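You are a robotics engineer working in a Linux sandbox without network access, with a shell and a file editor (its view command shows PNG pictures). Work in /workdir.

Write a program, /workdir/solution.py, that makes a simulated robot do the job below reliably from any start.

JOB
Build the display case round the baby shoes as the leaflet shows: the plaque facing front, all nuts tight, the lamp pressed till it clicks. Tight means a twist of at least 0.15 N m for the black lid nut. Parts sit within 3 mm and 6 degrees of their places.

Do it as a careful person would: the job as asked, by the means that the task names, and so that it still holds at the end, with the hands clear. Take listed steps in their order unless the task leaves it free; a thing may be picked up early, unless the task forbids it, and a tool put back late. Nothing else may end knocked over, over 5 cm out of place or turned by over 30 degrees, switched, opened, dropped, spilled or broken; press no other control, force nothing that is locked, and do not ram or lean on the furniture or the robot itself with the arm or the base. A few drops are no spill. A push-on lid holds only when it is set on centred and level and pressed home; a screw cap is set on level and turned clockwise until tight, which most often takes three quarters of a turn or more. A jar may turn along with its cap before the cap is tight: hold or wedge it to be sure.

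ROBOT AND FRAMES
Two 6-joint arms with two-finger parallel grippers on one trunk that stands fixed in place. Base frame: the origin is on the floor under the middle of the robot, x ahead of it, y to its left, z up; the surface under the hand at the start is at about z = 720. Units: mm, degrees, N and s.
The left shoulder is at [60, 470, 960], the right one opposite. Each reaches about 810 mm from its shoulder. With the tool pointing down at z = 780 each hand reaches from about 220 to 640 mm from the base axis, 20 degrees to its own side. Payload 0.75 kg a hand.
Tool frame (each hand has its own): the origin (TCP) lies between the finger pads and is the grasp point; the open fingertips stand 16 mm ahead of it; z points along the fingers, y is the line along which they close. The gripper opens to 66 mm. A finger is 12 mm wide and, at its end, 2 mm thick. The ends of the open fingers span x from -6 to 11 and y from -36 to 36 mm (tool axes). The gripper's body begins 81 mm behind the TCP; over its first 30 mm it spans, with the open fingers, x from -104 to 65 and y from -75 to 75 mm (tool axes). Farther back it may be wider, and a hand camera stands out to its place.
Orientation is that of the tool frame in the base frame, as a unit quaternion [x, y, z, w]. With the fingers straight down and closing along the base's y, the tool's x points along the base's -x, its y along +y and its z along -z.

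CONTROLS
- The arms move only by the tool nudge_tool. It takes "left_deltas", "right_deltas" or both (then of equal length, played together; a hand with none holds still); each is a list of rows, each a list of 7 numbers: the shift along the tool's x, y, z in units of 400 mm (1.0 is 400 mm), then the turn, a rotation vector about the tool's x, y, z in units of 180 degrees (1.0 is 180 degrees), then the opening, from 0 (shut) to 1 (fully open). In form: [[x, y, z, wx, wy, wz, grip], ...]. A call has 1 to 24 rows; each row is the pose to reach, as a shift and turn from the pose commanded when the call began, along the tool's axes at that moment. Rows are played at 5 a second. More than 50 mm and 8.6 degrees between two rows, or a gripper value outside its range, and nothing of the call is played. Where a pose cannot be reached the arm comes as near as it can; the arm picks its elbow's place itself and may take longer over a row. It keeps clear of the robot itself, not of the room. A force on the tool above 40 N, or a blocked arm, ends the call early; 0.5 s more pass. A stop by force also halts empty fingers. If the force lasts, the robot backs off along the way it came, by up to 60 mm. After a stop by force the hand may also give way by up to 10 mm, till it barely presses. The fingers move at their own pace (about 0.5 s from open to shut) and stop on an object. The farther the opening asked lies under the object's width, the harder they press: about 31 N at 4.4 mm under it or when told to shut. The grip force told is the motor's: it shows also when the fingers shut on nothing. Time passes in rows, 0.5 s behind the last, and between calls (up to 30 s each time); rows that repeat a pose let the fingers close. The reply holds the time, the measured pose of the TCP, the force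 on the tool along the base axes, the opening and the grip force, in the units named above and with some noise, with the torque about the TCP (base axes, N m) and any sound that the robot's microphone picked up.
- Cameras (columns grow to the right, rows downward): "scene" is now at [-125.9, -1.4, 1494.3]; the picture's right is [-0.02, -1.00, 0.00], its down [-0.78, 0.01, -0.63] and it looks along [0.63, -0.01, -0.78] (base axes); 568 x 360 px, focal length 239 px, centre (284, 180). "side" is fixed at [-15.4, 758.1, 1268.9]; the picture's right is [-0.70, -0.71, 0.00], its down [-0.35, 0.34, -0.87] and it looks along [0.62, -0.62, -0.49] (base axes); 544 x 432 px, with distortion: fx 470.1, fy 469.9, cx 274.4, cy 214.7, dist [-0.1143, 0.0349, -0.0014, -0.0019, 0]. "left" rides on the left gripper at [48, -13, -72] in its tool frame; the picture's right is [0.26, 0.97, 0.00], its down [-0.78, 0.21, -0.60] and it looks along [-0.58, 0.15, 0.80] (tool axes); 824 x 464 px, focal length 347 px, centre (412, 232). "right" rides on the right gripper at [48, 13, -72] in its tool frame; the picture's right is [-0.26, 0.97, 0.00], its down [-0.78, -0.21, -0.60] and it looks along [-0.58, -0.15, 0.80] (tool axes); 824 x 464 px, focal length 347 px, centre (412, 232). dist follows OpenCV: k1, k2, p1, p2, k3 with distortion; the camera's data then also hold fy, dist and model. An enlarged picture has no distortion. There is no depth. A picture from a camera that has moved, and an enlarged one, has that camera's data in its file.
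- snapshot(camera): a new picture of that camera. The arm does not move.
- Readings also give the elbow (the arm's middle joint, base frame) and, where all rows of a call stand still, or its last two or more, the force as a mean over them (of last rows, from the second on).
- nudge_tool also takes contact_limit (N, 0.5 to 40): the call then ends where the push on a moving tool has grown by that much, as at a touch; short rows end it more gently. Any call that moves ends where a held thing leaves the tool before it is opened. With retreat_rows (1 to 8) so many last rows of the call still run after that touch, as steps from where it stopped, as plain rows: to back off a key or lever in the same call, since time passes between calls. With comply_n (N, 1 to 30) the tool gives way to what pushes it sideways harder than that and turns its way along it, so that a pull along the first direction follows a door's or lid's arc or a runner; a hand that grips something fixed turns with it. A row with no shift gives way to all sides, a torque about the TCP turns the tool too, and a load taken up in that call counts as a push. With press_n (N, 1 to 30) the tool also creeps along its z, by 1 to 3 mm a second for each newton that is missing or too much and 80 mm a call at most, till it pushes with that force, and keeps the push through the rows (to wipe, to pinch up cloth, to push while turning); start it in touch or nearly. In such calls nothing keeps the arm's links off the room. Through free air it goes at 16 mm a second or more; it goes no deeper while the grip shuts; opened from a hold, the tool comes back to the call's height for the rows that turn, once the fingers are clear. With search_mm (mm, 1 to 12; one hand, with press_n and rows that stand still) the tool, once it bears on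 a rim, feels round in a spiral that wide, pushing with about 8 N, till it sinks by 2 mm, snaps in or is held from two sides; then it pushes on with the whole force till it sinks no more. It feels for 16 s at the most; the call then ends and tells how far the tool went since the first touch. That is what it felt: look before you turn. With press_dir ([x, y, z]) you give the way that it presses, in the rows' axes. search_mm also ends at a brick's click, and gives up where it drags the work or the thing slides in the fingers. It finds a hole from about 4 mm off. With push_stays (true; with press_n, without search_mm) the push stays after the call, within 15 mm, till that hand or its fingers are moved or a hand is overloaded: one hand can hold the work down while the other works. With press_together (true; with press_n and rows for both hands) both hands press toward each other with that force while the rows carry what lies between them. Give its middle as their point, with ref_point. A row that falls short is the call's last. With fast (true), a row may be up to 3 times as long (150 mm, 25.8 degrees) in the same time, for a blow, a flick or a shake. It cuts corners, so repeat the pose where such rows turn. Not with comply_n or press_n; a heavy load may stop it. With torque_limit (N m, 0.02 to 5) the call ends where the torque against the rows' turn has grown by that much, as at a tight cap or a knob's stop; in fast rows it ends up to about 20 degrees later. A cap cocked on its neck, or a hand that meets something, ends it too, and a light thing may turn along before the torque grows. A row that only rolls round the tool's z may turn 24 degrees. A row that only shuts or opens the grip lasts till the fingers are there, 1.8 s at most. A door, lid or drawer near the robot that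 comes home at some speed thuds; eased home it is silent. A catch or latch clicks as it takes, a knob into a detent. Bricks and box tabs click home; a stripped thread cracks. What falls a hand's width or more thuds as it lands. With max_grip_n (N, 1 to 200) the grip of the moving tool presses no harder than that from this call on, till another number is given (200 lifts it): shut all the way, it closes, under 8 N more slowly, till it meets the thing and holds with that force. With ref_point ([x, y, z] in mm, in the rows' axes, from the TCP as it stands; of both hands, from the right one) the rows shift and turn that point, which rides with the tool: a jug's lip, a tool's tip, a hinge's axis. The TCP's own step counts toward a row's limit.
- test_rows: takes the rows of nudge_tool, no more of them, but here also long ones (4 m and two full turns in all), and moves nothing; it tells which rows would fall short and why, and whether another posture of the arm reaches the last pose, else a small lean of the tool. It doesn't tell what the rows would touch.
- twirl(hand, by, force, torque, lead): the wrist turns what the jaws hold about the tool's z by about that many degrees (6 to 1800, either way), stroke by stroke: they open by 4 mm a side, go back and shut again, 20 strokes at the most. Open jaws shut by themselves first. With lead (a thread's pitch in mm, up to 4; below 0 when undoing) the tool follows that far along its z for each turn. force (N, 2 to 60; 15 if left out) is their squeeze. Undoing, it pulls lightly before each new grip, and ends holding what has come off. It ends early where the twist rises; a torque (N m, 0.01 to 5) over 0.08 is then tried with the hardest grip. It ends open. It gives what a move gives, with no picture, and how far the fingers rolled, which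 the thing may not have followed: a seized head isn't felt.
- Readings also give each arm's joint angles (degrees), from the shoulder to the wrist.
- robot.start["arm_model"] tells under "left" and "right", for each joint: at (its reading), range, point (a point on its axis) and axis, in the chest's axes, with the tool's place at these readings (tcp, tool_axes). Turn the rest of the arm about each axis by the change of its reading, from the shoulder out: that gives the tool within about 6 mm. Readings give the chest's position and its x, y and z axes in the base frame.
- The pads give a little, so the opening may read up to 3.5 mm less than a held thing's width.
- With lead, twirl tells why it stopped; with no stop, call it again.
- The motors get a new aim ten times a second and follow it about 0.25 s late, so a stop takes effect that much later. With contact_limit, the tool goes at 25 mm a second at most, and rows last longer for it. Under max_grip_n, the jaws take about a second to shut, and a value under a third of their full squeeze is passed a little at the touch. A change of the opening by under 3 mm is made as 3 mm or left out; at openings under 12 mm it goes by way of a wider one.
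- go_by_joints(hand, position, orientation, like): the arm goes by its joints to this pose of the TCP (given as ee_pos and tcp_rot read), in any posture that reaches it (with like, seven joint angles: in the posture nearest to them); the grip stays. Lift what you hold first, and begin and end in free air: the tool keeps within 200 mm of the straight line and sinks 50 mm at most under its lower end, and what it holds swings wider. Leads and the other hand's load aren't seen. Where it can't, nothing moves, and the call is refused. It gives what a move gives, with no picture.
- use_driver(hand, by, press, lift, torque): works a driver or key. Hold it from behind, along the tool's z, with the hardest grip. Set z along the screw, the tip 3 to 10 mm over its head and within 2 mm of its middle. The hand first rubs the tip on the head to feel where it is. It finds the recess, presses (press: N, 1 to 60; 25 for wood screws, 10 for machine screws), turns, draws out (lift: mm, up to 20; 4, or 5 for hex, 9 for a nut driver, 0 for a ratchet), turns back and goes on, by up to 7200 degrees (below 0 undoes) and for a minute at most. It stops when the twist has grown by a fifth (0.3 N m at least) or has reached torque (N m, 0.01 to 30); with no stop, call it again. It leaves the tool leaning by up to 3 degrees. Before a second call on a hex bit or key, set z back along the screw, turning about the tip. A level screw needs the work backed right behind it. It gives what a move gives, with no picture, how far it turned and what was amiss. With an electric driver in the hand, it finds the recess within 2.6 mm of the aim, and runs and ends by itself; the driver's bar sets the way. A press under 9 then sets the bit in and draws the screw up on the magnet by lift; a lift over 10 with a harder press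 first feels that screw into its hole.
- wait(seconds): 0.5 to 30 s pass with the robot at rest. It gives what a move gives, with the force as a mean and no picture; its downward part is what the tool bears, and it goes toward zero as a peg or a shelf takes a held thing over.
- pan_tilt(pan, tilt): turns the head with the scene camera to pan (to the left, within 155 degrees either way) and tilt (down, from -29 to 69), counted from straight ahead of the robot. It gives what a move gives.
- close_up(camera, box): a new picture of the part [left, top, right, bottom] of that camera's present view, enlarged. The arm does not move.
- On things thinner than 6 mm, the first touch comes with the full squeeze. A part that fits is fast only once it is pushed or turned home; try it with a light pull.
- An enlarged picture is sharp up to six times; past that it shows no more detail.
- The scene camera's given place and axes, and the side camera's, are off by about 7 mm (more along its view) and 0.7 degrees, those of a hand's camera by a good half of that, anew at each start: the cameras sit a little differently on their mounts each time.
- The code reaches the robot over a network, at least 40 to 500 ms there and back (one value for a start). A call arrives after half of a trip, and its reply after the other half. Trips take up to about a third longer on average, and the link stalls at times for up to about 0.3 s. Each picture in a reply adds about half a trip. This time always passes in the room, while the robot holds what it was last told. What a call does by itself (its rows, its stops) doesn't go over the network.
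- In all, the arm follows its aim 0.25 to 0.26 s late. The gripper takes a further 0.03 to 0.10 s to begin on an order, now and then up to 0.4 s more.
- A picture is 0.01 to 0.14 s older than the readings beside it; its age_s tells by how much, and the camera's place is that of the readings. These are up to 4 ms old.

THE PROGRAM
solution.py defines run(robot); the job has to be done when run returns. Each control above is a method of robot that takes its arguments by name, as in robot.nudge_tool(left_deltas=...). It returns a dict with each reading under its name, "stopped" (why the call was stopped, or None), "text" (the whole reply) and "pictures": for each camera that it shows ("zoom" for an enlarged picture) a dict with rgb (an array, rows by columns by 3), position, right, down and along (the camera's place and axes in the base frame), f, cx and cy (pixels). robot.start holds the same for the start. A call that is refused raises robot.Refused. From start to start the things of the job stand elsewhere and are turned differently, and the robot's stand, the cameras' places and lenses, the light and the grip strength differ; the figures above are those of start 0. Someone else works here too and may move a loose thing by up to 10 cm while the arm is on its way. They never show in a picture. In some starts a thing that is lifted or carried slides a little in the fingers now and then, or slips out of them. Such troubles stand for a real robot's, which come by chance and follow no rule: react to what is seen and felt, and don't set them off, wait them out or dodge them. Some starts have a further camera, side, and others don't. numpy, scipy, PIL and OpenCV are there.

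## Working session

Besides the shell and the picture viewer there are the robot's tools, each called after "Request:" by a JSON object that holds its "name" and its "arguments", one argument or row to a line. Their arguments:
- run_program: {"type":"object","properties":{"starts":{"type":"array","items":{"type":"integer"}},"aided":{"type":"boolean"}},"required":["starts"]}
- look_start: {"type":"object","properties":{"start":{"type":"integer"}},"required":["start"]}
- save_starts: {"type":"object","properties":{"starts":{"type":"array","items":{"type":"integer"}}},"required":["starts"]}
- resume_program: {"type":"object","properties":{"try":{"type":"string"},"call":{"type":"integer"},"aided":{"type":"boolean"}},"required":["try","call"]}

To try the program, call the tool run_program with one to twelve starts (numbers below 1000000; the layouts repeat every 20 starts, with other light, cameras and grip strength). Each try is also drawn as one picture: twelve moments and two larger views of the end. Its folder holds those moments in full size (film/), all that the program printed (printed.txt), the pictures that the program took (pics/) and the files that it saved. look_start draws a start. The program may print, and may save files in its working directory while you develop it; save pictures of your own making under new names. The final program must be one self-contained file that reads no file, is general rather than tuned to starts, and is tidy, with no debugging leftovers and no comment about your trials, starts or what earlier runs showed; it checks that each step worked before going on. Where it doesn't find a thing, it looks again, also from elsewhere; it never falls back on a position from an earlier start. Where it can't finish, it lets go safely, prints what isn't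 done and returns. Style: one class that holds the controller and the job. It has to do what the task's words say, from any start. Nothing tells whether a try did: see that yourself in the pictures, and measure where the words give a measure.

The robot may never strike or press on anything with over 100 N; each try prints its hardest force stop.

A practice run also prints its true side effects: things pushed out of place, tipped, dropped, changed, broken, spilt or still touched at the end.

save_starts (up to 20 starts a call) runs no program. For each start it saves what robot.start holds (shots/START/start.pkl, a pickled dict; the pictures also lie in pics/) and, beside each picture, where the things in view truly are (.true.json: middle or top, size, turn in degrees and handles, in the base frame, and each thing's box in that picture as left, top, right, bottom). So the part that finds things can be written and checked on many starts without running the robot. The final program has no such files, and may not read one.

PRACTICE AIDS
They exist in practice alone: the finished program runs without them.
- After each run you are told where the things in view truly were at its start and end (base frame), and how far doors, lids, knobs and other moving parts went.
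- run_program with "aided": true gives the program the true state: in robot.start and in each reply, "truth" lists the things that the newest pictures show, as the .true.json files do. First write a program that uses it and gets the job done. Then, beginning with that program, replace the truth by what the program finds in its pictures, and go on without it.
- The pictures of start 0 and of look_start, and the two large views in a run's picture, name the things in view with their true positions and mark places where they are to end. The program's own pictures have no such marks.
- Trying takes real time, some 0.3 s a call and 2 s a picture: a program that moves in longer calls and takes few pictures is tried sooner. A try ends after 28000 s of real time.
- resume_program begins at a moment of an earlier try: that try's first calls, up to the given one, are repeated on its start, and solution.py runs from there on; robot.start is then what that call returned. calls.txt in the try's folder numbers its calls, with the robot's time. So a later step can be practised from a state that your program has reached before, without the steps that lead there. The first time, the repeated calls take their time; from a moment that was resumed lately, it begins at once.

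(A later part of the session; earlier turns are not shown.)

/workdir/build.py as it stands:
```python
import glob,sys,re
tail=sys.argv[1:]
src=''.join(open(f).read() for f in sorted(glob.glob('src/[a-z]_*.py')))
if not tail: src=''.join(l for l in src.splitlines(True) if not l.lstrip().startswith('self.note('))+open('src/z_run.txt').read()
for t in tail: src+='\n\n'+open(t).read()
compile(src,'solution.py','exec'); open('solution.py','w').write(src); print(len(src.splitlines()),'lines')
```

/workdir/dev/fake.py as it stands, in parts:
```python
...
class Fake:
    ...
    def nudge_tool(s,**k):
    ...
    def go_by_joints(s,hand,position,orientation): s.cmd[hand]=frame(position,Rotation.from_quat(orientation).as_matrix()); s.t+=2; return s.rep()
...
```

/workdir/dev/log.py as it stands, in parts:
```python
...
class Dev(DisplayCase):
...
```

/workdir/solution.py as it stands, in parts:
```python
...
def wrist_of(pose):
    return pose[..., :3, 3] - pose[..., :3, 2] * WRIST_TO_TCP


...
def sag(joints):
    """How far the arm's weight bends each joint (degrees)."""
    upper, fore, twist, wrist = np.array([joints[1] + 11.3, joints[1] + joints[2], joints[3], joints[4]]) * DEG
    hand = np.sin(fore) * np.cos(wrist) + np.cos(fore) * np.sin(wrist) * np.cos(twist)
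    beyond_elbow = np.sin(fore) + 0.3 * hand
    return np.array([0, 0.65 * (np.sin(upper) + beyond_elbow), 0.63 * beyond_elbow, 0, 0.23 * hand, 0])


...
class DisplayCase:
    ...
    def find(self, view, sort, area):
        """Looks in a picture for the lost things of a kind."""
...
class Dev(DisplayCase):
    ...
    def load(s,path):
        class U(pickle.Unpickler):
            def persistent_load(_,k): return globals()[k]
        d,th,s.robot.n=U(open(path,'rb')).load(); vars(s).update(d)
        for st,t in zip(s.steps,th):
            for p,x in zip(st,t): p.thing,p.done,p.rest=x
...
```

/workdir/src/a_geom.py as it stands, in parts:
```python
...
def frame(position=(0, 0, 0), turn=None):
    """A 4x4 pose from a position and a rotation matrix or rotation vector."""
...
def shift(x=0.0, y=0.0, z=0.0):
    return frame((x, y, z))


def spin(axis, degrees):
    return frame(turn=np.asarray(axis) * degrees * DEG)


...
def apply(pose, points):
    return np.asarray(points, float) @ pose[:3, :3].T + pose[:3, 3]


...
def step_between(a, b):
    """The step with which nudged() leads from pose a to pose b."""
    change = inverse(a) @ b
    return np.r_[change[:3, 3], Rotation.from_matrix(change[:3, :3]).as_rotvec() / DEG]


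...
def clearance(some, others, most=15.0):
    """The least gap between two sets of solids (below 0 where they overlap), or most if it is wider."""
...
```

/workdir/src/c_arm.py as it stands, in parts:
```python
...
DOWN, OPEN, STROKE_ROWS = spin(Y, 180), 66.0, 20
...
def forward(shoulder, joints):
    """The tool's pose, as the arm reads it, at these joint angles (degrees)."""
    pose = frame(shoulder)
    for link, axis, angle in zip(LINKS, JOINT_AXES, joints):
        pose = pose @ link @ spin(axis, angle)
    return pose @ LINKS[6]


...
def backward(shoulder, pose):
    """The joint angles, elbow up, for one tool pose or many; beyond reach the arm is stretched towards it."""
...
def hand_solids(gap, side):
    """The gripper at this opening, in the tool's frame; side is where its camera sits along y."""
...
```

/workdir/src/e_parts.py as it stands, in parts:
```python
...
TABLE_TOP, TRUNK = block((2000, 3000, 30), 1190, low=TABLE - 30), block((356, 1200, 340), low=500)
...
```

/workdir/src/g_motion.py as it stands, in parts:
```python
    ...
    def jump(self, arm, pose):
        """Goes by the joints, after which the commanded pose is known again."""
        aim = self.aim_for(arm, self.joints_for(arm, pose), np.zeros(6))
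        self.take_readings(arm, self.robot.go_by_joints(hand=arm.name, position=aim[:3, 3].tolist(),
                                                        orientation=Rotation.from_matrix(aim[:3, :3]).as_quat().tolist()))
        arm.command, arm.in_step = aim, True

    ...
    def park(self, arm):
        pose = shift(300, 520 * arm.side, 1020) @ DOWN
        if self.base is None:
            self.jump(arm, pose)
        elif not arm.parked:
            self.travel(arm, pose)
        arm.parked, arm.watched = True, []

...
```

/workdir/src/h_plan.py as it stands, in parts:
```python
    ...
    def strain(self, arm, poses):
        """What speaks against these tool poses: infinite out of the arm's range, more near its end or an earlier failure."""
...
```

```bash
cd /workdir && cat > /tmp/lag.py <<'E'
import pickle,sys,numpy as np
src=open('/workdir/solution.py').read().split('import pickle,time')[0]; exec(src)
np.set_printoptions(precision=1,suppress=True,linewidth=240)
for s in (201,203,205,207,212,213,218,220):
    m=pickle.load(open(f'/workdir/runs/017_start{s}/moves.pkl','rb'))
    for arm in ('left','right'):
        xs=[x for x in m if x['arm']==arm and x['learn']]
        lag=np.array([(x['got']-x['aim']-sag(x['got'])) for x in xs]); n=[x['n'] for x in xs]
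        print(s,arm,' '.join(f"{n[i]}:({np.median(lag[i:i+20,0]):.1f},{np.median(lag[i:i+20,1]):.1f},{np.median(lag[i:i+20,2]):.1f})" for i in range(0,len(xs),20)))
E
python3 /tmp/lag.py;  python3 dev/mv.py 017_start218 196 350 | grep " l " | cut -c1-210
```

```text
201 left 12:(-0.0,-0.2,0.1) 571:(0.1,-0.4,-0.0) 792:(5.9,-4.7,-2.6) 831:(0.1,-0.4,-0.2) 864:(0.1,-0.4,0.2) 1011:(-0.1,-0.2,-0.1)
201 right 22:(-0.0,-0.3,-0.1) 69:(0.1,-0.4,-0.1) 123:(-0.1,-0.6,-0.1) 182:(-0.1,-0.4,0.0) 252:(-0.1,-0.5,0.1) 310:(0.1,-0.5,-0.2) 433:(0.1,-0.5,-0.2) 555:(0.1,-0.4,-0.1) 642:(-0.1,0.0,-0.3) 733:(0.3,-0.6,0.3) 888:(0.0,0.8,-0.1) 964:(0.1,-0.3,0.1)
203 left 12:(-0.1,-0.4,0.1) 227:(-0.1,-0.5,0.2) 475:(0.0,-0.6,0.0) 682:(-0.0,-0.3,-0.2) 744:(-0.1,-0.6,0.8) 893:(0.2,-1.1,1.6) 956:(-0.1,-0.5,0.2) 1028:(-0.1,-0.4,-0.1) 1209:(-0.4,-0.3,-0.4) 1274:(0.0,-0.5,-0.4)
203 right 22:(-0.1,-0.5,0.2) 73:(-0.0,-0.6,-0.2) 127:(0.2,-0.6,0.0) 293:(-0.1,-0.4,-0.1) 355:(-0.1,-0.4,-0.1) 485:(-0.1,-0.3,-0.2) 622:(0.2,-0.4,-0.0) 788:(0.1,-0.6,-0.0) 1059:(-0.0,0.9,-0.3) 1127:(-0.0,-0.2,-0.2)
205 left 12:(-0.0,-0.4,0.0) 327:(0.1,-0.5,0.0) 490:(0.1,-0.6,-0.0) 716:(0.3,-0.5,0.2) 822:(0.2,0.4,-0.8) 950:(0.2,1.2,-1.1) 1010:(-0.0,-0.4,-0.2) 1140:(-0.2,0.8,-0.5) 1206:(-0.1,-0.6,-0.4)
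205 right 22:(0.0,-0.4,0.3) 73:(0.1,-0.5,0.1) 127:(0.1,-0.7,0.3) 225:(0.1,-0.4,-0.0) 289:(-0.1,-0.5,0.3) 385:(0.0,-0.6,0.4) 648:(0.1,-0.7,0.2) 825:(-0.2,0.9,-0.1) 888:(-0.3,0.6,-0.2) 1098:(-0.0,-0.6,-0.2) 1265:(-0.1,0.1,-0.3)
207 left 12:(0.1,-0.4,-0.2) 280:(-0.1,-0.6,-0.1) 342:(-0.1,-0.4,0.1) 653:(-0.1,-0.4,0.0) 810:(0.1,-0.3,-0.6) 1039:(-0.0,0.9,-0.5) 1101:(0.1,-0.1,-0.1) 1222:(-0.0,-0.2,-0.1) 1279:(-0.2,0.6,-0.5) 1353:(-0.0,-0.6,-0.1)
207 right 22:(-0.1,-0.4,0.2) 76:(-0.1,-0.4,0.0) 134:(0.0,-0.6,0.1) 196:(-0.1,-0.4,-0.1) 364:(-0.0,-0.1,-0.1) 532:(-0.0,-0.3,-0.3) 645:(0.2,-0.2,-0.5) 731:(-0.1,-0.0,-0.4) 859:(-0.1,1.0,-0.2) 902:(-0.0,0.9,-0.2) 950:(-0.3,-0.4,-0.2) 989:(0.1,-0.1,-0.4) 1167:(-0.1,0.0,-0.3)
212 left 12:(0.0,-0.4,-0.2) 178:(-0.2,-0.6,0.1) 232:(0.0,-0.5,-0.0) 300:(0.1,-0.5,0.1) 409:(0.0,-0.6,0.4) 628:(-0.0,-0.4,-0.2) 770:(-0.3,0.1,-0.6) 830:(-0.2,0.5,-0.4) 885:(-0.1,0.1,-0.0) 1031:(0.0,-0.2,-0.1) 1099:(-0.0,-0.0,-0.7)
212 right 22:(-0.1,-0.5,0.1) 106:(0.0,-0.4,-0.2) 162:(-0.1,-0.2,-0.0) 491:(-0.1,0.2,-0.5) 578:(0.3,-0.6,0.4) 732:(0.0,-0.3,0.3) 926:(0.0,0.8,-0.1)
213 left 12:(0.1,-0.3,0.0) 220:(-0.0,-0.3,-0.1) 606:(-0.1,-0.3,-0.2) 762:(0.2,-0.4,0.0) 829:(0.1,-0.3,-0.5) 962:(-0.1,-0.3,-0.4) 1020:(-0.1,-0.1,-0.3)
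213 right 22:(0.1,-0.2,-0.0) 73:(0.2,-0.5,0.1) 125:(-0.2,-0.4,-0.1) 228:(-0.0,-0.5,0.3) 288:(-0.2,-0.2,-0.6) 377:(-0.2,-0.3,-0.2) 473:(-0.1,-0.5,-0.0) 637:(-0.2,0.6,-0.2) 703:(-0.3,0.1,-0.4) 930:(-0.1,0.1,-0.2)
218 left 12:(0.1,-0.2,0.0) 190:(-0.1,-0.6,0.3) 292:(0.3,0.8,-0.6) 359:(1.6,4.9,-5.3) 536:(1.0,5.0,-5.1) 860:(1.8,4.7,-5.5) 935:(1.7,4.6,-5.5) 1041:(1.7,5.7,-4.9) 1181:(1.4,5.1,-4.5) 1413:(0.9,6.4,-6.7) 1455:(2.1,5.4,-5.5) 1620:(1.8,6.6,-7.3) 1667:(1.7,6.7,-7.3) 1706:(1.7,5.6,-5.8) 1843:(2.2,5.0,-4.3) 1894:(2.1,5.6,-4.1) 1953:(-0.0,-0.5,0.1) 2000:(-0.1,-0.2,-0.0)
218 right 22:(-0.1,-0.5,-0.0) 73:(-0.0,-0.5,-0.5) 135:(0.2,-0.5,0.2) 345:(0.2,-0.6,0.5) 451:(0.0,-0.4,0.3) 662:(0.3,-0.6,-0.1) 751:(-0.1,-0.7,-0.1) 853:(0.2,-0.3,0.1) 1262:(-0.0,0.1,-0.5) 1364:(0.1,-0.4,-0.0) 1544:(0.0,0.1,-0.4) 1594:(-0.1,0.9,-0.4) 1815:(0.1,-0.4,-0.2)
220 left 12:(0.2,-0.6,0.0) 95:(0.1,-0.8,0.3) 225:(-0.1,-0.6,-0.0) 290:(0.3,-0.4,-0.0) 369:(-0.1,-0.4,-0.3) 580:(0.2,-0.4,-0.0) 710:(0.1,-0.2,-0.1) 916:(0.1,0.2,-1.1) 984:(-0.1,-0.1,-0.4) 1037:(-0.1,-0.6,-0.5) 1174:(-0.1,0.2,-0.5) 1241:(-0.1,-0.2,0.1)
220 right 22:(-0.1,-0.3,0.2) 116:(-0.1,-0.6,0.2) 424:(-0.2,-0.5,0.2) 572:(0.1,-0.4,0.0) 778:(0.2,-0.6,0.4) 831:(0.1,-0.7,0.4) 902:(0.1,-0.4,-0.3) 1104:(0.1,-0.3,-0.4)
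198 l L S k26 miss [-0.0 -0.4  0.4] F [ 1.1 -0.2 -1.3] q [-24 121  79] last [ 0.00  0.00  0.00] err [-0.08 -0.18  0.05 -0.02 -0.08] lag [-0.07 -0.15  0.18] tr [ 0.22 -0.10] [ 0.23  0.03]
207 l L S k26 miss [ 0.3  2.3  4.6] F [-6.8  7.2  0.4] q [ 45  61  53] last [ 0.00  0.00  0.00] err [ 0.20 -0.68  0.37 -0.19  0.14] lag [ 0.17 -0.71  0.48] tr [ 0.08 -0.13] [ 0.17  0.04]
209 l L S k 5 miss [-1.1 -2.0 -3.3] F [-7.8  6.7  1.2] q [ 52  56  49] last [ 0.12  0.53 -0.41] err [-0.16  0.36 -0.06 -0.07 -0.28] lag [-0.37 -0.74  0.69] tr [-0.22 -0.44] [ 0.34  0.21]
211 l L S k 3 miss [ 0.5  0.5 -0.9] F [-8.4  8.1  1.1] q [ 56  53  49] last [ 0.12  0.41 -0.40] err [ 0.06  0.18 -0.18 -0.01  0.09] lag [-0.25 -0.70  0.52] tr [-0.12 -0.23] [ 0.30  0.19]
212 l L S k 2 miss [-0.2 -0.8  0.1] F [-7.5  7.4  2.2] q [ 57  51  49] last [ 0.04  0.24 -0.24] err [-0.10  0.13 -0.27  0.08  0.19] lag [-0.37 -0.63  0.32] tr [-0.06 -0.12] [ 0.18  0.13]
214 l L S k 5 miss [-2.0  0.4 -8.0] F [-0.4 -0.2 -4.7] q [ 54  51  52] last [-0.00 -0.18 -0.14] err [-0.03  0.40  0.61 -0.10 -0.53] lag [-0.06  1.04  1.03] tr [-0.02 -0.04] [ 0.01  0.04]
217 l L S k36 miss [ 1.6  0.1 -3.6] F [ 6.9 -3.6 -0.2] q [ 31  72  65] last [ 0.00  0.00  0.00] err [-0.05  0.65 -0.57  0.49  0.19] lag [-0.11  0.72 -0.35] tr [ 0.16  0.06] [ 0.26  0.15]
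220 l L S k 4 miss [-0.0 -0.3  1.4] F [ 1.3 -0.6  1.9] q [ 31  75  62] last [ 0.01  0.06  0.23] err [-0.06 -0.26  0.19  0.01 -0.28] lag [-0.17 -0.56 -0.35] tr [ 0.43  0.34] [ 0.01 -0.10]
223 l L S k 1 miss [-0.1  0.4  1.0] F [ 1.7 -0.7  1.8] q [ 31  75  61] last [ 0.06  0.52  0.46] err [ 0.01 -0.16  0.05  0.09  0.03] lag [-0.36 -0.62 -0.38] tr [ 0.36  0.19] [ 0.06  0.01]
224 l L S k 1 miss [-0.7  1.0 -0.4] F [-1.3  0.7  0.6] q [ 31  76  61] last [-0.01  0.31  0.19] err [ 0.01 -0.15  0.27  0.20 -0.04] lag [-0.03 -0.70 -0.12] tr [ 0.31  0.09] [ 0.07  0.03]
225 l - S k 4 miss [ 0.6 -0.6  0.7] F [ 0.9  0.6  3.0] q [ 32  76  60] last [ 0.00  0.04  0.05] err [ 0.00  0.12 -0.32 -0.04  0.18] lag [-0.09 -0.47 -0.56] tr [ 0.27  0.01] [ 0.15  0.19]
226 l - S k 4 miss [ 1.1 -0.2  0.7] F [ 0.7  0.3  2.1] q [ 33  77  58] last [ 0.00  0.07  0.13] err [ 0.09  0.09 -0.23 -0.21  0.05] lag [ 0.01 -0.54 -0.48] tr [ 0.27  0.01] [ 0.15  0.19]
227 l - S k 4 miss [ 0.6  0.1 -0.1] F [-0.5  0.5  1.6] q [ 34  78  56] last [-0.01  0.09  0.11] err [ 0.11  0.06 -0.00 -0.30 -0.06] lag [ 0.08 -0.58 -0.25] tr [ 0.27  0.01] [ 0.15  0.19]
228 l - S k 4 miss [ 0.3 -0.3  0.6] F [ 0.6  0.0  1.9] q [ 35  79  55] last [-0.01  0.10  0.08] err [ 0.08 -0.06  0.12 -0.44 -0.17] lag [ 0.06 -0.70 -0.13] tr [ 0.27  0.01] [ 0.15  0.19]
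229 l - S k 4 miss [ 0.5  0.0 -0.7] F [-0.8 -0.4  2.0] q [ 36  80  53] last [-0.01  0.12  0.06] err [ 0.10  0.18 -0.10 -0.27  0.03] lag [ 0.07 -0.46 -0.34] tr [ 0.27  0.01] [ 0.15  0.19]
230 l - S k 4 miss [ 0.6 -0.1  0.1] F [ 0.8 -0.5  1.5] q [ 37  80  52] last [-0.01  0.10  0.06] err [ 0.08  0.03  0.01 -0.30 -0.10] lag [ 0.06 -0.61 -0.23] tr [ 0.27  0.01] [ 0.15  0.19]
231 l - S k 4 miss [ 0.5  0.1  0.8] F [ 0.6  0.4  1.2] q [ 39  81  50] last [-0.01  0.12  0.04] err [ 0.11 -0.07  0.08 -0.38 -0.08] lag [ 0.07 -0.71 -0.16] tr [ 0.27  0.01] [ 0.15  0.19]
232 l L S k 2 miss [ 0.7  0.4 -0.4] F [ 2.1 -0.9 -2.8] q [ 38  81  50] last [-0.03 -0.05 -0.04] err [ 0.10  0.05  0.03 -0.19 -0.13] lag [ 0.19  0.97  0.60] tr [ 0.27  0.01] [ 0.15  0.19]
235 l L S k 1 miss [ 0.5  0.0 -0.1] F [ 1.1 -0.8  1.0] q [ 39  81  50] last [-0.13  0.17  0.27] err [ 0.04  0.02  0.01 -0.14 -0.13] lag [ 0.29 -0.61 -0.21] tr [ 0.30  0.02] [ 0.17  0.20]
236 l L S k 1 miss [ 0.5 -0.1  1.2] F [ 1.5 -0.1  2.3] q [ 39  81  50] last [-0.04  0.23  0.06] err [ 0.07 -0.04 -0.11 -0.15  0.13] lag [ 0.34 -0.65 -0.33] tr [ 0.31  0.04] [ 0.17  0.20]
237 l - S k 4 miss [ 0.8  0.6 -0.0] F [-1.1  0.8  1.8] q [ 40  81  49] last [ 0.00  0.06  0.02] err [ 0.06  0.08 -0.19  0.20  0.10] lag [ 0.07 -0.56 -0.23] tr [ 0.29  0.01] [ 0.14  0.13]
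238 l - S k 2 miss [ 0.8  0.4  0.4] F [ 3.0 -0.5  4.5] q [ 40  81  49] last [-0.01  0.04  0.06] err [ 0.03  0.03 -0.18  0.22  0.08] lag [ 0.15 -0.61 -0.48] tr [ 0.29  0.01] [ 0.14  0.13]
241 l - S k 4 miss [-1.1  0.6 -1.1] F [ 5.9 -2.2 -2.9] q [ 36  82  53] last [ 0.19 -0.38  0.06] err [ 0.10  0.08  0.13 -0.21  0.23] lag [-0.19  1.05 -0.20] tr [ 0.29  0.01] [ 0.14  0.13]
245 l L S k15 miss [ 0.3  0.3  0.3] F [-0.4 -1.0 -0.3] q [-24 121  79] last [ 0.00  0.00  0.00] err [ 0.24 -0.01 -0.05 -0.21 -0.04] lag [ 0.07  0.06  0.09] tr [ 0.21  0.01] [ 0.10  0.09]
287 l L S k26 miss [-0.5  1.7  2.8] F [-4.9  7.2  1.1] q [ 50  60  48] last [ 0.00  0.00  0.00] err [ 0.12 -0.78  0.90 -0.11 -0.36] lag [ 0.15 -0.72  0.97] tr [ 0.13 -0.01] [ 0.06  0.06]
289 l L S k 5 miss [-1.1  0.2 -1.2] F [-7.5  8.6  1.7] q [ 59  50  47] last [ 0.18  0.66 -0.83] err [-0.04 -0.18  0.57  0.12 -0.31] lag [-0.23 -1.22  1.54] tr [-0.22 -0.36] [ 0.47  0.47]
291 l L S k 3 miss [ 0.6 -1.0 -0.3] F [-8.5 10.2  1.9] q [ 64  42  48] last [ 0.18  0.71 -1.02] err [ 0.02  0.59 -1.30 -0.80  0.66] lag [-0.20 -0.55 -0.00] tr [-0.28 -0.49] [ 0.86  0.66]
292 l L S k 2 miss [ 0.3 -0.9 -0.4] F [-8.3  9.9  2.5] q [ 66  40  48] last [ 0.08  0.24 -0.23] err [-0.05  0.38 -0.67 -0.07  0.24] lag [-0.26 -0.40 -0.15] tr [-0.11 -0.13] [ 0.09  0.28]
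294 l L S k 5 miss [-0.3  1.8 -7.0] F [-2.2  1.7 -1.7] q [ 63  40  50] last [-0.00 -0.20 -0.07] err [ 0.05  0.60 -0.00  0.08  0.11] lag [ 0.10  1.26  0.12] tr [ 0.01  0.10] [-0.31  0.08]
296 l L S k12 miss [ 1.0 -1.7 -2.0] F [ 2.8 -5.9 -1.8] q [  7 115  46] last [ 0.00  0.00  0.00] err [-0.04  0.54 -0.21  0.42 -0.11] lag [ 0.05  0.70 -0.19] tr [ 0.26  0.20] [-0.21  0.06]
299 l L S k 4 miss [-0.2 -0.9 -0.2] F [-0.3  0.4  2.0] q [  9 117  43] last [ 0.01  0.15  0.16] err [-0.08  0.06  0.04  0.27 -0.14] lag [-0.12 -0.17 -0.38] tr [ 0.47  0.41] [-0.26  0.01]
302 l L S k 1 miss [-1.2 -0.4 -0.0] F [-1.0  1.0  0.8] q [  9 117  43] last [ 0.11  0.63  0.23] err [-0.11 -0.04 -0.10 -0.49  0.10] lag [-0.38 -0.24 -0.49] tr [ 0.49  0.45] [-0.25  0.03]
303 l L S k 1 miss [ 0.1  0.2 -0.2] F [-1.2  0.6  1.5] q [ 10 117  43] last [ 0.12  0.33  0.27] err [ 0.13  0.03 -0.26 -0.76  0.10] lag [-0.20 -0.19 -0.71] tr [ 0.48  0.43] [-0.28 -0.03]
304 l - S k 4 miss [ 1.2  0.6  2.0] F [-0.6  0.0  2.6] q [ 10 118  42] last [ 0.00  0.07  0.04] err [ 0.05 -0.22  0.16  0.73  0.06] lag [ 0.05 -0.42 -0.42] tr [ 0.49  0.45] [-0.36 -0.18]
305 l - S k 4 miss [ 4.6 -1.1 11.3] F [-0.3  0.9 11.5] q [ 11 118  42] last [-0.00  0.13  0.04] err [ 0.05 -0.91 -0.24  1.80  0.59] lag [ 0.08 -1.11 -0.83] tr [ 0.49  0.45] [-0.36 -0.18]
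306 l - S k 4 miss [ 5.0 -1.2 16.2] F [-0.3  2.0 15.3] q [ 11 118  42] last [-0.00  0.14  0.04] err [ 0.11 -1.56 -0.37  1.38  0.74] lag [ 0.14 -1.76 -0.99] tr [ 0.49  0.45] [-0.36 -0.18]
309 l L S k 3 miss [ 0.1 -0.4  2.6] F [ 1.1 -1.0 -3.9] q [  9 118  44] last [-0.16 -0.16 -0.03] err [ 0.04 -0.43  0.11  0.16 -0.26] lag [ 0.33  0.71  0.05] tr [ 0.49  0.45] [-0.36 -0.18]
312 l L S k 1 miss [ 1.2 -0.3  0.7] F [ 0.5 -1.0  2.5] q [ 10 118  44] last [-0.08  0.94  0.17] err [ 0.11  0.08 -0.22  0.03  0.08] lag [ 0.41 -0.25 -0.79] tr [ 0.23  0.32] [-0.30 -0.14]
313 l L S k 1 miss [ 0.5 -0.3  0.6] F [ 1.4 -0.4  1.8] q [ 10 119  44] last [-0.11  0.23  0.38] err [-0.06  0.05 -0.01  0.44  0.13] lag [ 0.31 -0.24 -0.71] tr [ 0.26  0.37] [-0.37 -0.28]
314 l - S k 4 miss [-0.3  0.4  0.5] F [ 0.4 -0.3  1.6] q [ 11 119  43] last [ 0.00  0.07  0.03] err [-0.04 -0.12  0.09  0.03  0.08] lag [ 0.01 -0.38 -0.56] tr [ 0.27  0.40] [-0.37 -0.28]
315 l - S k 4 miss [-0.6  0.8 -0.5] F [-0.6  0.0  2.6] q [ 13 120  42] last [ 0.00  0.17  0.05] err [-0.15  0.01  0.30  0.52  0.16] lag [-0.13 -0.24 -0.40] tr [ 0.27  0.40] [-0.37 -0.28]
316 l - S k 4 miss [-0.7  0.2  0.6] F [ 0.2 -0.8  2.2] q [ 15 121  41] last [ 0.01  0.17  0.03] err [-0.10 -0.22  0.38  0.65 -0.12] lag [-0.15 -0.47 -0.19] tr [ 0.27  0.40] [-0.37 -0.28]
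317 l - S k 4 miss [-0.8  0.6 -0.5] F [-1.5  1.7  1.6] q [ 17 121  41] last [ 0.01  0.20  0.01] err [-0.01 -0.12  0.22 -0.07 -0.15] lag [-0.03 -0.38 -0.17] tr [ 0.27  0.40] [-0.37 -0.28]
318 l - S k 4 miss [-0.3  0.3  1.4] F [-0.2 -0.4  1.8] q [ 19 122  40] last [ 0.00  0.20  0.01] err [-0.06 -0.27  0.19  0.17  0.07] lag [-0.02 -0.53 -0.23] tr [ 0.27  0.40] [-0.37 -0.28]
319 l - S k 4 miss [-1.1  0.3  0.9] F [-1.0  1.8  1.3] q [ 21 122  40] last [ 0.01  0.22  0.00] err [-0.12 -0.26  0.22 -0.04  0.02] lag [-0.11 -0.51 -0.11] tr [ 0.27  0.40] [-0.37 -0.28]
320 l - S k 4 miss [-0.3 -0.3  1.0] F [-0.8  1.0  1.7] q [ 23 122  39] last [ 0.01  0.23 -0.01] err [-0.10 -0.15  0.19  0.46  0.05] lag [-0.13 -0.40 -0.01] tr [ 0.27  0.40] [-0.37 -0.28]
321 l L S k 2 miss [-0.8  0.2 -0.6] F [ 0.9 -0.6 -5.1] q [ 23 122  39] last [ 0.02 -0.08 -0.05] err [-0.07 -0.02  0.16  0.10 -0.09] lag [-0.18  0.90  0.22] tr [ 0.27  0.40] [-0.37 -0.28]
324 l L S k 1 miss [-0.3  0.3  0.9] F [ 0.1  2.9  2.1] q [ 23 122  39] last [-0.23  0.78 -0.19] err [ 0.09 -0.31  0.13 -0.25 -0.27] lag [ 0.40 -0.57  0.28] tr [ 0.26  0.39] [-0.27 -0.23]
325 l L S k 1 miss [ 0.1 -0.4  0.5] F [-1.2  2.4  2.1] q [ 24 122  40] last [-0.09  0.72 -0.12] err [-0.02 -0.05  0.10  0.46 -0.02] lag [ 0.35 -0.49  0.34] tr [ 0.17  0.20] [-0.19 -0.19]
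326 l - S k 4 miss [ 0.2 -0.1 -0.0] F [-1.3  0.4  4.7] q [ 25 122  40] last [ 0.00  0.10 -0.00] err [-0.05  0.08  0.13  0.67  0.12] lag [ 0.01 -0.39 -0.00] tr [ 0.15  0.17] [-0.13 -0.16]
327 l - S k 2 miss [-0.4 -0.0 -0.0] F [ 0.2  2.8  2.6] q [ 25 122  40] last [ 0.01  0.08 -0.03] err [-0.11  0.05 -0.06 -0.21  0.19] lag [-0.13 -0.43  0.13] tr [ 0.15  0.17] [-0.13 -0.16]
330 l - S k 4 miss [21.8  0.7 -21.3] F [ 2.3 -3.9 -3.8] q [ 24 122  40] last [-0.44 -0.51  0.19] err [ 3.54  4.33 -1.72  4.56 -2.62] lag [ 3.90  5.11 -2.29] tr [ 0.15  0.17] [-0.13 -0.16]
335 l L S k28 miss [22.1 -2.1 -20.8] F [ 0.1  0.2 -0.3] q [-19 121  75] last [ 0.00  0.00  0.00] err [-1.75  5.21 -0.25  0.39 -4.50] lag [-1.81  5.25 -0.29] tr [ 0.11  0.12] [-0.09 -0.11]
349 l L S k15 miss [23.6  4.0 -15.6] F [-3.9  3.6 -2.0] q [ 13 103  45] last [ 0.00  0.00  0.00] err [ 2.51  4.09 -2.56 -1.31  0.22] lag [ 2.06  4.62 -2.69] tr [ 0.55  0.56] [-0.12 -0.14]
```

```bash
cd /workdir && python3 - <<'E'
import pickle,collections,re
p=pickle.load(open('runs/016_start165/probe.pkl','rb')) if __import__('os').path.exists('runs/016_start165/probe.pkl') else pickle.load(open(__import__('glob').glob('runs/016*/probe.pkl')[0],'rb'))
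print(type(p),len(p)); print(p[0] if isinstance(p,list) else list(p.items())[0])
c=collections.Counter(re.sub(r'[-\d.]+','#',str(x[-1])) for x in p)
for k,v in c.most_common(12): print(v,k[:400])
E
tail -40 runs/016*/solution.py; cat runs/016*/log.txt | tail -8 | cut -c1-500
```

```text
<class 'list'> 500
(array([[-5.73857417e-01,  8.16943258e-01, -5.73705278e-02,
         2.33778730e+02],
       [ 7.96769008e-01,  5.73134961e-01,  1.91508390e-01,
        -1.89888213e+02],
       [ 1.89332544e-01,  6.41874516e-02, -9.79812818e-01,
         8.06557692e+02],
       [ 0.00000000e+00,  0.00000000e+00,  0.00000000e+00,
         1.00000000e+00]]), array([ 52.55309998,  12.25058836, 130.31380507,  17.86530009,
        31.87252019,  92.39701421]), 'every row is in reach')
226 every row is in reach
99 right hand would fall short: row # (row #: the arm would meet the robot's body; short by # mm and # degrees; no clear posture reaches the last pose from here)
68 right hand would fall short: row # (row #: the arm would meet the robot's body; short by # mm and # degrees; no clear posture reaches the last pose from here; it does with the tool turned by [#, #, #] degrees about the base axes)
63 right hand would fall short: row # (row #: joint # at its end (# is at the shoulder); short by # mm and # degrees; another posture of the arm reaches the last pose)
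22 right hand would fall short: row # (row #: joint # at its end (# is at the shoulder); short by # mm and # degrees; no clear posture reaches the last pose from here; it does with the tool turned by [#, #, #] degrees about the base axes)
16 right hand would fall short: row # (row #: joint # at its end (# is at the shoulder); short by # mm and # degrees; no clear posture reaches the last pose from here)
2 right hand would fall short: row # (row #: the arm can't take that pose from this posture; short by # mm and # degrees; another posture of the arm reaches the last pose)
2 right hand would fall short: row # (row #: the arm can't take that pose from this posture; short by # mm and # degrees; no clear posture reaches the last pose from here)
1 right hand would fall short: row # (row #: the arm can't take that pose from this posture; short by # mm and # degrees; no clear posture reaches the last pose from here; it does with the tool turned by [#, #, #] degrees about the base axes)
1 right hand would fall short: row # (row #: the arm would meet the robot's body; short by # mm and # degrees; another posture of the arm reaches the last pose)
        class U(pickle.Unpickler):
            def persistent_load(_,k): return globals()[k]
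        d,th,s.robot.n=U(open(path,'rb')).load(); vars(s).update(d)
        for st,t in zip(s.steps,th):
            for p,x in zip(st,t): p.thing=x
    def finish(s):
        pickle.dump(s.moves,open('moves.pkl','wb'))
        pickle.dump(s.kept,open('kept.pkl','wb')); s.note('END cpu',time.process_time())
def attempt(job,spots,resume=None):
    if resume: job.load(resume)
    else: job.survey(); job.note('survey lost',[t.kind.name for t in job.lost],'base',where(job.base)[:3,3])
    for spot in spots:
        if spot.thing is not None: continue
        job.save()
        try: job.fill(spot)
        except Exception as e:
            job.note('FAIL',traceback.format_exc() if not isinstance(e,RuntimeError) else e); print('FAIL',spot.kind.name,e)
            if not isinstance(e,RuntimeError) or any(a.held is not None for a in job.arms): break
    job.save()
    try:
        for a in job.arms:
            if a.held is None: job.park(a)
    finally: job.finish()


def run(robot):
    job=Dev(robot); arm=job.arms[1]
    for a in job.arms: job.park(a)
    job.jump(arm,shift(330,-100,900)@DOWN)
    rng=np.random.default_rng(0); out=[]
    while len(out)<500:
        p=frame([rng.uniform(180,340),rng.uniform(-250,150),rng.uniform(730,900)])@spin(Z,rng.uniform(0,360))@spin(Y,rng.uniform(0,50))@spin(Z,rng.uniform(0,360))@DOWN
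        q=backward(arm.shoulder,p)
        if not np.isfinite(job.strain(arm,p)) or wrist_of(p)[0]>260: continue
        row=(step_between(arm.command,p)/[400,400,400,180,180,180]).tolist()+[1]
        try: r=robot.test_rows(right_deltas=[row]); t=r['text']
        except robot.Refused as e: t='REFUSED '+str(e)
        out.append((p,q,t))
    pickle.dump(out,open('probe.pkl','wb'))
    print(list(r.keys())); print(out[0][2][:600])
```

```bash
cd /workdir && cat > dev/r2.py <<'E'
def run(robot):
    job=Dev(robot); arm=job.arms[0]
    for a in job.arms: job.park(a)
    def rows(poses): return [(step_between(arm.command,p)/[400,400,400,180,180,180]).tolist()+[1] for p in poses]
    def test(poses):
        try: return robot.test_rows(left_deltas=rows(poses))['text']
        except robot.Refused as e: return 'REFUSED '+str(e)
    for run_,ns in (('218',(327,330)),('201',(786,788,789))):
        m={x['n']:x for x in pickle.load(open(f'/workdir/runs/017_start{run_}/moves.pkl','rb'))}
        ps=[forward(arm.shoulder,m[n]['aim']) for n in ns]
        arm.command=shift(z=130)@ps[0]
        r=robot.go_by_joints(hand='left',position=arm.command[:3,3].tolist(),orientation=Rotation.from_matrix(ps[0][:3,:3]).as_quat().tolist())
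        print(run_,[m[n]['aim'] for n in ns],[p[:3,3] for p in ps],r['left_joint angles']); print(test(ps))
    job.jump(arm,shift(330,200,950)@DOWN)
    rng=np.random.default_rng(0); out=[]
    while len(out)<500:
        p=frame([rng.uniform(200,480),rng.uniform(50,600),rng.uniform(735,1000)])@spin(Z,rng.uniform(0,360))@spin(Y,rng.uniform(0,58))@spin(Z,rng.uniform(0,360))@DOWN
        q=backward(arm.shoulder,p)
        if not np.isfinite(job.strain(arm,p)) or q[2]<115 or clearance(apply(p,hand_solids(66,-1)),TRUNK)<4: continue
        out.append((p,q,test([p])))
    pickle.dump(out,open('probe.pkl','wb'))
    job.jump(arm,shift(330,400,950)@DOWN)
    r=robot.nudge_tool(left_deltas=rows([shift(330-20*k,400,950)@DOWN for k in range(1,10)]))
    print({k:v for k,v in r.items() if not k.startswith(('right','chest','head'))})
    r=robot.nudge_tool(left_deltas=[[-0.05,0,0,0,0,0,1]])
    print(r['left_ee_pos'],r['stopped'])
E
python3 build.py dev/log.py dev/r2.py
```

```text
1832 lines
```

Request:
{"name": "run_program", "arguments": {
  "starts": [218]
}}

```text
start 218: the program ran to its end; ended at 85 s after 510 calls; force stops 0; side effects: none; picture: runs/018_start218/film.png
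truly, at the start (base frame, mm): baby shoe middle [453.0, -185.0, 754.0], turned -90.0 degrees; baby shoe middle [375.0, -185.0, 754.0], turned -90.0 degrees; cedar cube middle [510.0, -334.0, 742.0], turned 21.0 degrees; brass plaque middle [448.0, -315.0, 746.0], turned -90.0 degrees; grooved corner post middle [595.0, 140.0, 771.0], turned -90.0 degrees; grooved corner post middle [595.0, 80.0, 771.0], turned -90.0 degrees; grooved corner post middle [595.0, 20.0, 771.0], turned -90.0 degrees; grooved corner post middle [595.0, -40.0, 771.0], turned -90.0 degrees; green back panel middle [618.0, -220.0, 768.0], turned -90.0 degrees; long clear pane middle [583.0, -220.0, 768.0], turned -90.0 degrees; short clear pane middle [548.0, -220.0, 768.0], turned -90.0 degrees; short clear pane middle [513.0, -220.0, 768.0], turned -90.0 degrees; clear case lid middle [528.0, 330.0, 751.0], turned -90.0 degrees; black lid nut middle [367.0, 459.0, 736.0], turned 21.0 degrees; black lid nut middle [383.0, 398.0, 736.0], turned 100.0 degrees; black lid nut middle [365.0, 352.0, 736.0], turned 19.0 degrees
truly, at the end (base frame, mm): baby shoe middle [453.0, -185.0, 754.0], turned -90.0 degrees; baby shoe middle [375.0, -185.0, 754.0], turned -90.0 degrees; cedar cube middle [510.0, -334.0, 742.0], turned 21.0 degrees; brass plaque middle [448.0, -315.0, 746.0], turned -90.0 degrees; grooved corner post middle [595.0, 140.0, 771.0], turned -90.0 degrees; grooved corner post middle [595.0, 80.0, 771.0], turned -90.0 degrees; grooved corner post middle [595.0, 20.0, 771.0], turned -90.0 degrees; grooved corner post middle [595.0, -40.0, 771.0], turned -90.0 degrees; green back panel middle [618.0, -220.0, 768.0], turned -90.0 degrees; long clear pane middle [583.0, -220.0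, 768.0], turned -90.0 degrees; short clear pane middle [548.0, -220.0, 768.0], turned -90.0 degrees; short clear pane middle [513.0, -220.0, 768.0], turned -90.0 degrees; clear case lid middle [528.0, 330.0, 751.0], turned -90.0 degrees; black lid nut middle [367.0, 459.0, 736.0], turned 21.0 degrees; black lid nut middle [383.0, 398.0, 736.0], turned 100.0 degrees; black lid nut middle [365.0, 352.0, 736.0], turned 19.0 degrees
218 [array([-65.3,  25.1, 121.1,  84.1,  39.4,  45.8]), array([-70.5,  18.2, 124.3,  77.5,  43.4,  49.4])] [array([351.7, 138.2, 821.5]), array([319.4, 139.7, 855.1])] [65.0, 7.5, 0.0, 116.5, -59.2, 47.1, -78.4]
left hand would fall short: row 2 (row 2: the arm would meet the robot's body; short by 31.0 mm and 1.0 degrees; another posture of the arm reaches the last pose)
201 [array([ -24.3,   22.5,  149.3, -108.3,   36.1,  -13.4]), array([ -30.6,   24.9,  151.3, -130.4,   37.1,   -5.3]), array([ -32.3,   27.1,  150.8, -132.8,   38. ,   -3.5])] [array([262.5, 256. , 763.1]), array([262.4, 243.8, 754.1]), array([257.2, 238.5, 745.9])] [24.9, -9.1, 0.0, 146.5, -119.5, -39.4, -107.7]
left hand would fall short: row 2, 3 (row 2: the arm would meet the robot's body; short by 9.0 mm and 5.0 degrees; no clear posture reaches the last pose from here; it does with the tool turned by [-12.0, 6.0, -7.0] degrees about the base axes)
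{'stopped': None, 'text': "time_s: 84.5\nleft_ee_pos: [151.9, 400.9, 948.8]\nleft_tcp_rot: [0.001, 1.0, 0.001, -0.001]\nleft_force: [2.8, -0.7, 2.3]\nleft_torque: [-0.04, -0.1, -0.04]\nleft_finger_gap: 66.0\nleft_grip_force: 0.1\nleft_joint angles: [36.9, -46.9, 0.0, 148.4, 0.0, 78.7, 36.8]\nleft_elbow: [-83.2, 577.0, 1208.0]\nright_ee_pos: [300.6, -520.0, 1021.2]\nright_tcp_rot: [0.001, 1.0, 0.0, -0.001]\nright_force: [-0.7, 0.7, 0.3]\nright_torque: [0.03, -0.01, -0.03]\nright_finger_gap: 66.0\nright_grip_force: 0.0\nright_joint angles: [-11.8, -20.9, 0.0, 118.6, 0.0, 82.3, -11.7]\nright_elbow: [9.8, -460.1, 1262.0]\nleft joints allow a turn about the tool's z of: [210.0, -130.0]\nchest position: [0.0, 0.1, 959.8]\nchest axes: [[1.0, 0.0, 0.0], [0.0, 1.0, 0.0], [0.0, 0.0, 1.0]]\nhead pan, tilt: [20.6, 41.4]", 'time_s': 84.5, 'left_ee_pos': [151.9, 400.9, 948.8], 'left_tcp_rot': [0.001, 1.0, 0.001, -0.001], 'left_force': [2.8, -0.7, 2.3], 'left_torque': [-0.04, -0.1, -0.04], 'left_finger_gap': 66.0, 'left_grip_force': 0.1, 'left_joint angles': [36.9, -46.9, 0.0, 148.4, 0.0, 78.7, 36.8], 'left_elbow': [-83.2, 577.0, 1208.0], "left joints allow a turn about the tool's z of": [210.0, -130.0], 'pictures': {}}
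[164.2, 402.4, 944.5] None
```

```bash
cd /workdir && python3 - <<'E'
import pickle,collections,re,glob,numpy as np
src=open('/workdir/solution.py').read().split('import pickle,time')[0]; exec(src)
np.set_printoptions(precision=0,suppress=True,linewidth=240)
p=pickle.load(open('runs/018_start218/probe.pkl','rb'))
c=collections.Counter(re.sub(r'[-\d.]+','#',str(x[-1])) for x in p)
for k,v in c.most_common(12): print(v,k[:400])
for P,q,t in p:
    if 'body' in t: print(P[:3,3],'wrist',wrist_of(P),'q',q,'cl',round(clearance(apply(P,hand_solids(66,-1)),TRUNK,200)),'knob',apply(P,[-90,0,-140]),t[t.find('short by'):][:70])
E
```

```text
443 every row is in reach
45 left hand would fall short: row # (row #: joint # at its end (# is at the shoulder); short by # mm and # degrees; another posture of the arm reaches the last pose)
6 left hand would fall short: row # (row #: the arm can't take that pose from this posture; short by # mm and # degrees; another posture of the arm reaches the last pose)
5 left hand would fall short: row # (row #: the arm would meet the robot's body; short by # mm and # degrees; no clear posture reaches the last pose from here; it does with the tool turned by [#, #, #] degrees about the base axes)
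1 left hand would fall short: row # (row #: joint # at its end (# is at the shoulder); short by # mm and # degrees; no clear posture reaches the last pose from here; it does with the tool turned by [#, #, #] degrees about the base axes)
[218. 464. 809.] wrist [ 195.  414. 1001.] q [-23. -10. 162.  32.  31. 121.] cl 10 knob [113. 418. 930.] short by 29.0 mm and 16.0 degrees; no clear posture reaches the last p
[256. 368. 807.] wrist [ 230.  413. 1000.] q [ -19.   -4.  156.  -31.   20. -144.] cl 22 knob [158. 436. 923.] short by 16.0 mm and 10.0 degrees; no clear posture reaches the last p
[262. 441. 829.] wrist [ 221.  420. 1024.] q [-17. -13. 157.  20.  28. 145.] cl 51 knob [145. 426. 947.] short by 11.0 mm and 7.0 degrees; no clear posture reaches the last po
[208. 417. 904.] wrist [  88.  377. 1059.] q [ -73.  -41.  165.   44.   65. -110.] cl 47 knob [ 192.  405. 1070.] short by 9.0 mm and 2.0 degrees; no clear posture reaches the last pos
[232. 441. 799.] wrist [202. 529. 975.] q [ 23.  -0. 162. -57.  34.  75.] cl 7 knob [299. 506. 936.] short by 31.0 mm and 3.0 degrees; no clear posture reaches the last po
```

View /workdir/runs/018_start218/film.png

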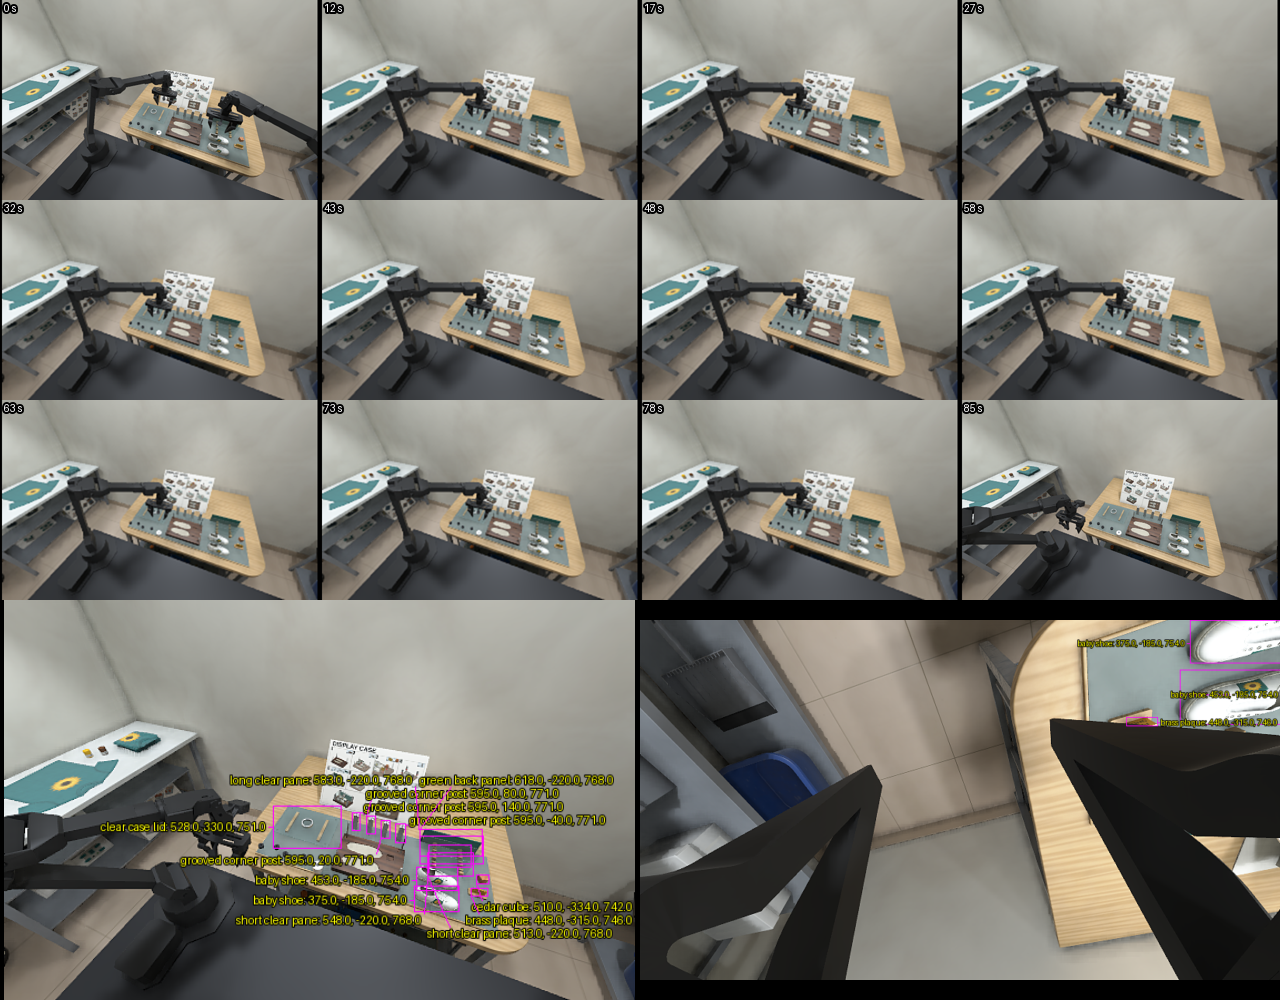

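```bash
cd /workdir && cat > dev/r2.py <<'E'
def run(robot):
    job=Dev(robot); arm=job.arms[0]
    for a in job.arms: job.park(a)
    def rows(poses): return [(step_between(arm.command,p)/[400,400,400,180,180,180]).tolist()+[1] for p in poses]
    def test(poses):
        try: return robot.test_rows(left_deltas=rows(poses))['text']
        except robot.Refused as e: return 'REFUSED '+str(e)
    def go(p):
        arm.command=p; return robot.go_by_joints(hand='left',position=p[:3,3].tolist(),orientation=Rotation.from_matrix(p[:3,:3]).as_quat().tolist())
    q0=np.array([-70.5,18.2,124.3,77.5,43.4,49.4]); p0=forward(arm.shoulder,q0)
    print(go(shift(60,0,100)@p0)['left_joint angles'])
    rng=np.random.default_rng(0); out=[]
    while len(out)<400:
        q=q0+rng.uniform(-1,1,6)*[18,16,16,40,22,70]; p=forward(arm.shoulder,q)
        out.append((p,q,test([p])))
    pickle.dump(out,open('probe.pkl','wb'))
    job.jump(arm,shift(330,450,900)@DOWN)
    r=robot.nudge_tool(left_deltas=rows([shift(330-20*k,450,900-5*k)@DOWN for k in range(1,10)]))
    print({k:v for k,v in r.items() if not k.startswith(('right','chest','head'))})
    r=robot.nudge_tool(left_deltas=[[-0.1,0,0,0,0,0,1]])
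    print(r['left_ee_pos'],r['stopped'])
E
python3 build.py dev/log.py dev/r2.py
```

```text
1827 lines
```

Request:
{"name": "run_program", "arguments": {
  "starts": [220]
}}

```text
start 220: the program ran to its end; ended at 72 s after 406 calls; force stops 0; side effects: none; picture: runs/019_start220/film.png
truly, at the start (base frame, mm): baby shoe middle [503.0, -135.0, 754.0], turned -90.0 degrees; baby shoe middle [425.0, -135.0, 754.0], turned -90.0 degrees; cedar cube middle [548.0, -289.0, 742.0], turned 58.0 degrees; brass plaque middle [498.0, -265.0, 746.0], turned -90.0 degrees; grooved corner post middle [645.0, 190.0, 771.0], turned -90.0 degrees; grooved corner post middle [645.0, 130.0, 771.0], turned -90.0 degrees; grooved corner post middle [645.0, 70.0, 771.0], turned -90.0 degrees; grooved corner post middle [645.0, 10.0, 771.0], turned -90.0 degrees; green back panel middle [668.0, -170.0, 768.0], turned -90.0 degrees; long clear pane middle [633.0, -170.0, 768.0], turned -90.0 degrees; short clear pane middle [598.0, -170.0, 768.0], turned -90.0 degrees; short clear pane middle [563.0, -170.0, 768.0], turned -90.0 degrees; clear case lid middle [578.0, 380.0, 751.0], turned -90.0 degrees; black lid nut middle [428.0, 492.0, 736.0], turned -90.0 degrees; black lid nut middle [428.0, 439.0, 736.0], turned -90.0 degrees; black lid nut middle [428.0, 386.0, 736.0], turned -90.0 degrees
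truly, at the end (base frame, mm): baby shoe middle [503.0, -135.0, 754.0], turned -90.0 degrees; baby shoe middle [425.0, -135.0, 754.0], turned -90.0 degrees; cedar cube middle [548.0, -289.0, 742.0], turned 58.0 degrees; brass plaque middle [498.0, -265.0, 746.0], turned -90.0 degrees; grooved corner post middle [645.0, 190.0, 771.0], turned -90.0 degrees; grooved corner post middle [645.0, 130.0, 771.0], turned -90.0 degrees; grooved corner post middle [645.0, 70.0, 771.0], turned -90.0 degrees; grooved corner post middle [645.0, 10.0, 771.0], turned -90.0 degrees; green back panel middle [668.0, -170.0, 768.0], turned -90.0 degrees; long clear pane middle [633.0, -170.0, 768.0], turned -90.0 degrees; short clear pane middle [598.0, -170.0, 768.0], turned -90.0 degrees; short clear pane middle [563.0, -170.0, 768.0], turned -90.0 degrees; clear case lid middle [578.0, 380.0, 751.0], turned -90.0 degrees; black lid nut middle [428.0, 492.0, 736.0], turned -90.0 degrees; black lid nut middle [428.0, 439.0, 736.0], turned -90.0 degrees; black lid nut middle [428.0, 386.0, 736.0], turned -90.0 degrees
[61.3, 9.0, 0.0, 114.3, -60.5, 44.8, -80.2]
{'stopped': None, 'text': "time_s: 70.8\nleft_ee_pos: [184.1, 451.1, 864.1]\nleft_tcp_rot: [-0.003, 1.0, 0.002, -0.002]\nleft_force: [2.9, 1.4, -0.3]\nleft_torque: [-0.01, -0.05, -0.04]\nleft_finger_gap: 66.0\nleft_grip_force: 0.1\nleft_joint angles: [8.9, -32.9, 0.0, 159.9, -0.2, 53.3, 9.3]\nleft_elbow: [-52.0, 487.1, 1244.0]\nleft hand out of reach, approached as far as the arm can: row 8 (row 8: the arm would meet the robot's body; short by 15.0 mm and 0.0 degrees)\nright_ee_pos: [300.7, -520.5, 1021.0]\nright_tcp_rot: [0.0, 1.0, 0.0, 0.001]\nright_force: [0.4, -0.1, -0.8]\nright_torque: [0.01, 0.0, 0.01]\nright_finger_gap: 66.0\nright_grip_force: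 0.0\nright_joint angles: [-11.9, -21.0, 0.0, 118.8, 0.1, 82.1, -11.9]\nright_elbow: [9.1, -459.0, 1261.1]\nleft joints allow a turn about the tool's z of: [10.0, 0.0]\nchest position: [0.0, -0.1, 960.1]\nchest axes: [[1.0, 0.0, 0.0], [0.0, 1.0, 0.0], [0.0, 0.0, 1.0]]\nhead pan, tilt: [3.3, 54.6]", 'time_s': 70.8, 'left_ee_pos': [184.1, 451.1, 864.1], 'left_tcp_rot': [-0.003, 1.0, 0.002, -0.002], 'left_force': [2.9, 1.4, -0.3], 'left_torque': [-0.01, -0.05, -0.04], 'left_finger_gap': 66.0, 'left_grip_force': 0.1, 'left_joint angles': [8.9, -32.9, 0.0, 159.9, -0.2, 53.3, 9.3], 'left_elbow': [-52.0, 487.1, 1244.0], 'left hand out of reach, approached as far as the arm can': "row 8 (row 8: the arm would meet the robot's body; short by 15.0 mm and 0.0 degrees)", "left joints allow a turn about the tool's z of": [10.0, 0.0], 'pictures': {}}
[217.4, 450.4, 859.6] None
```

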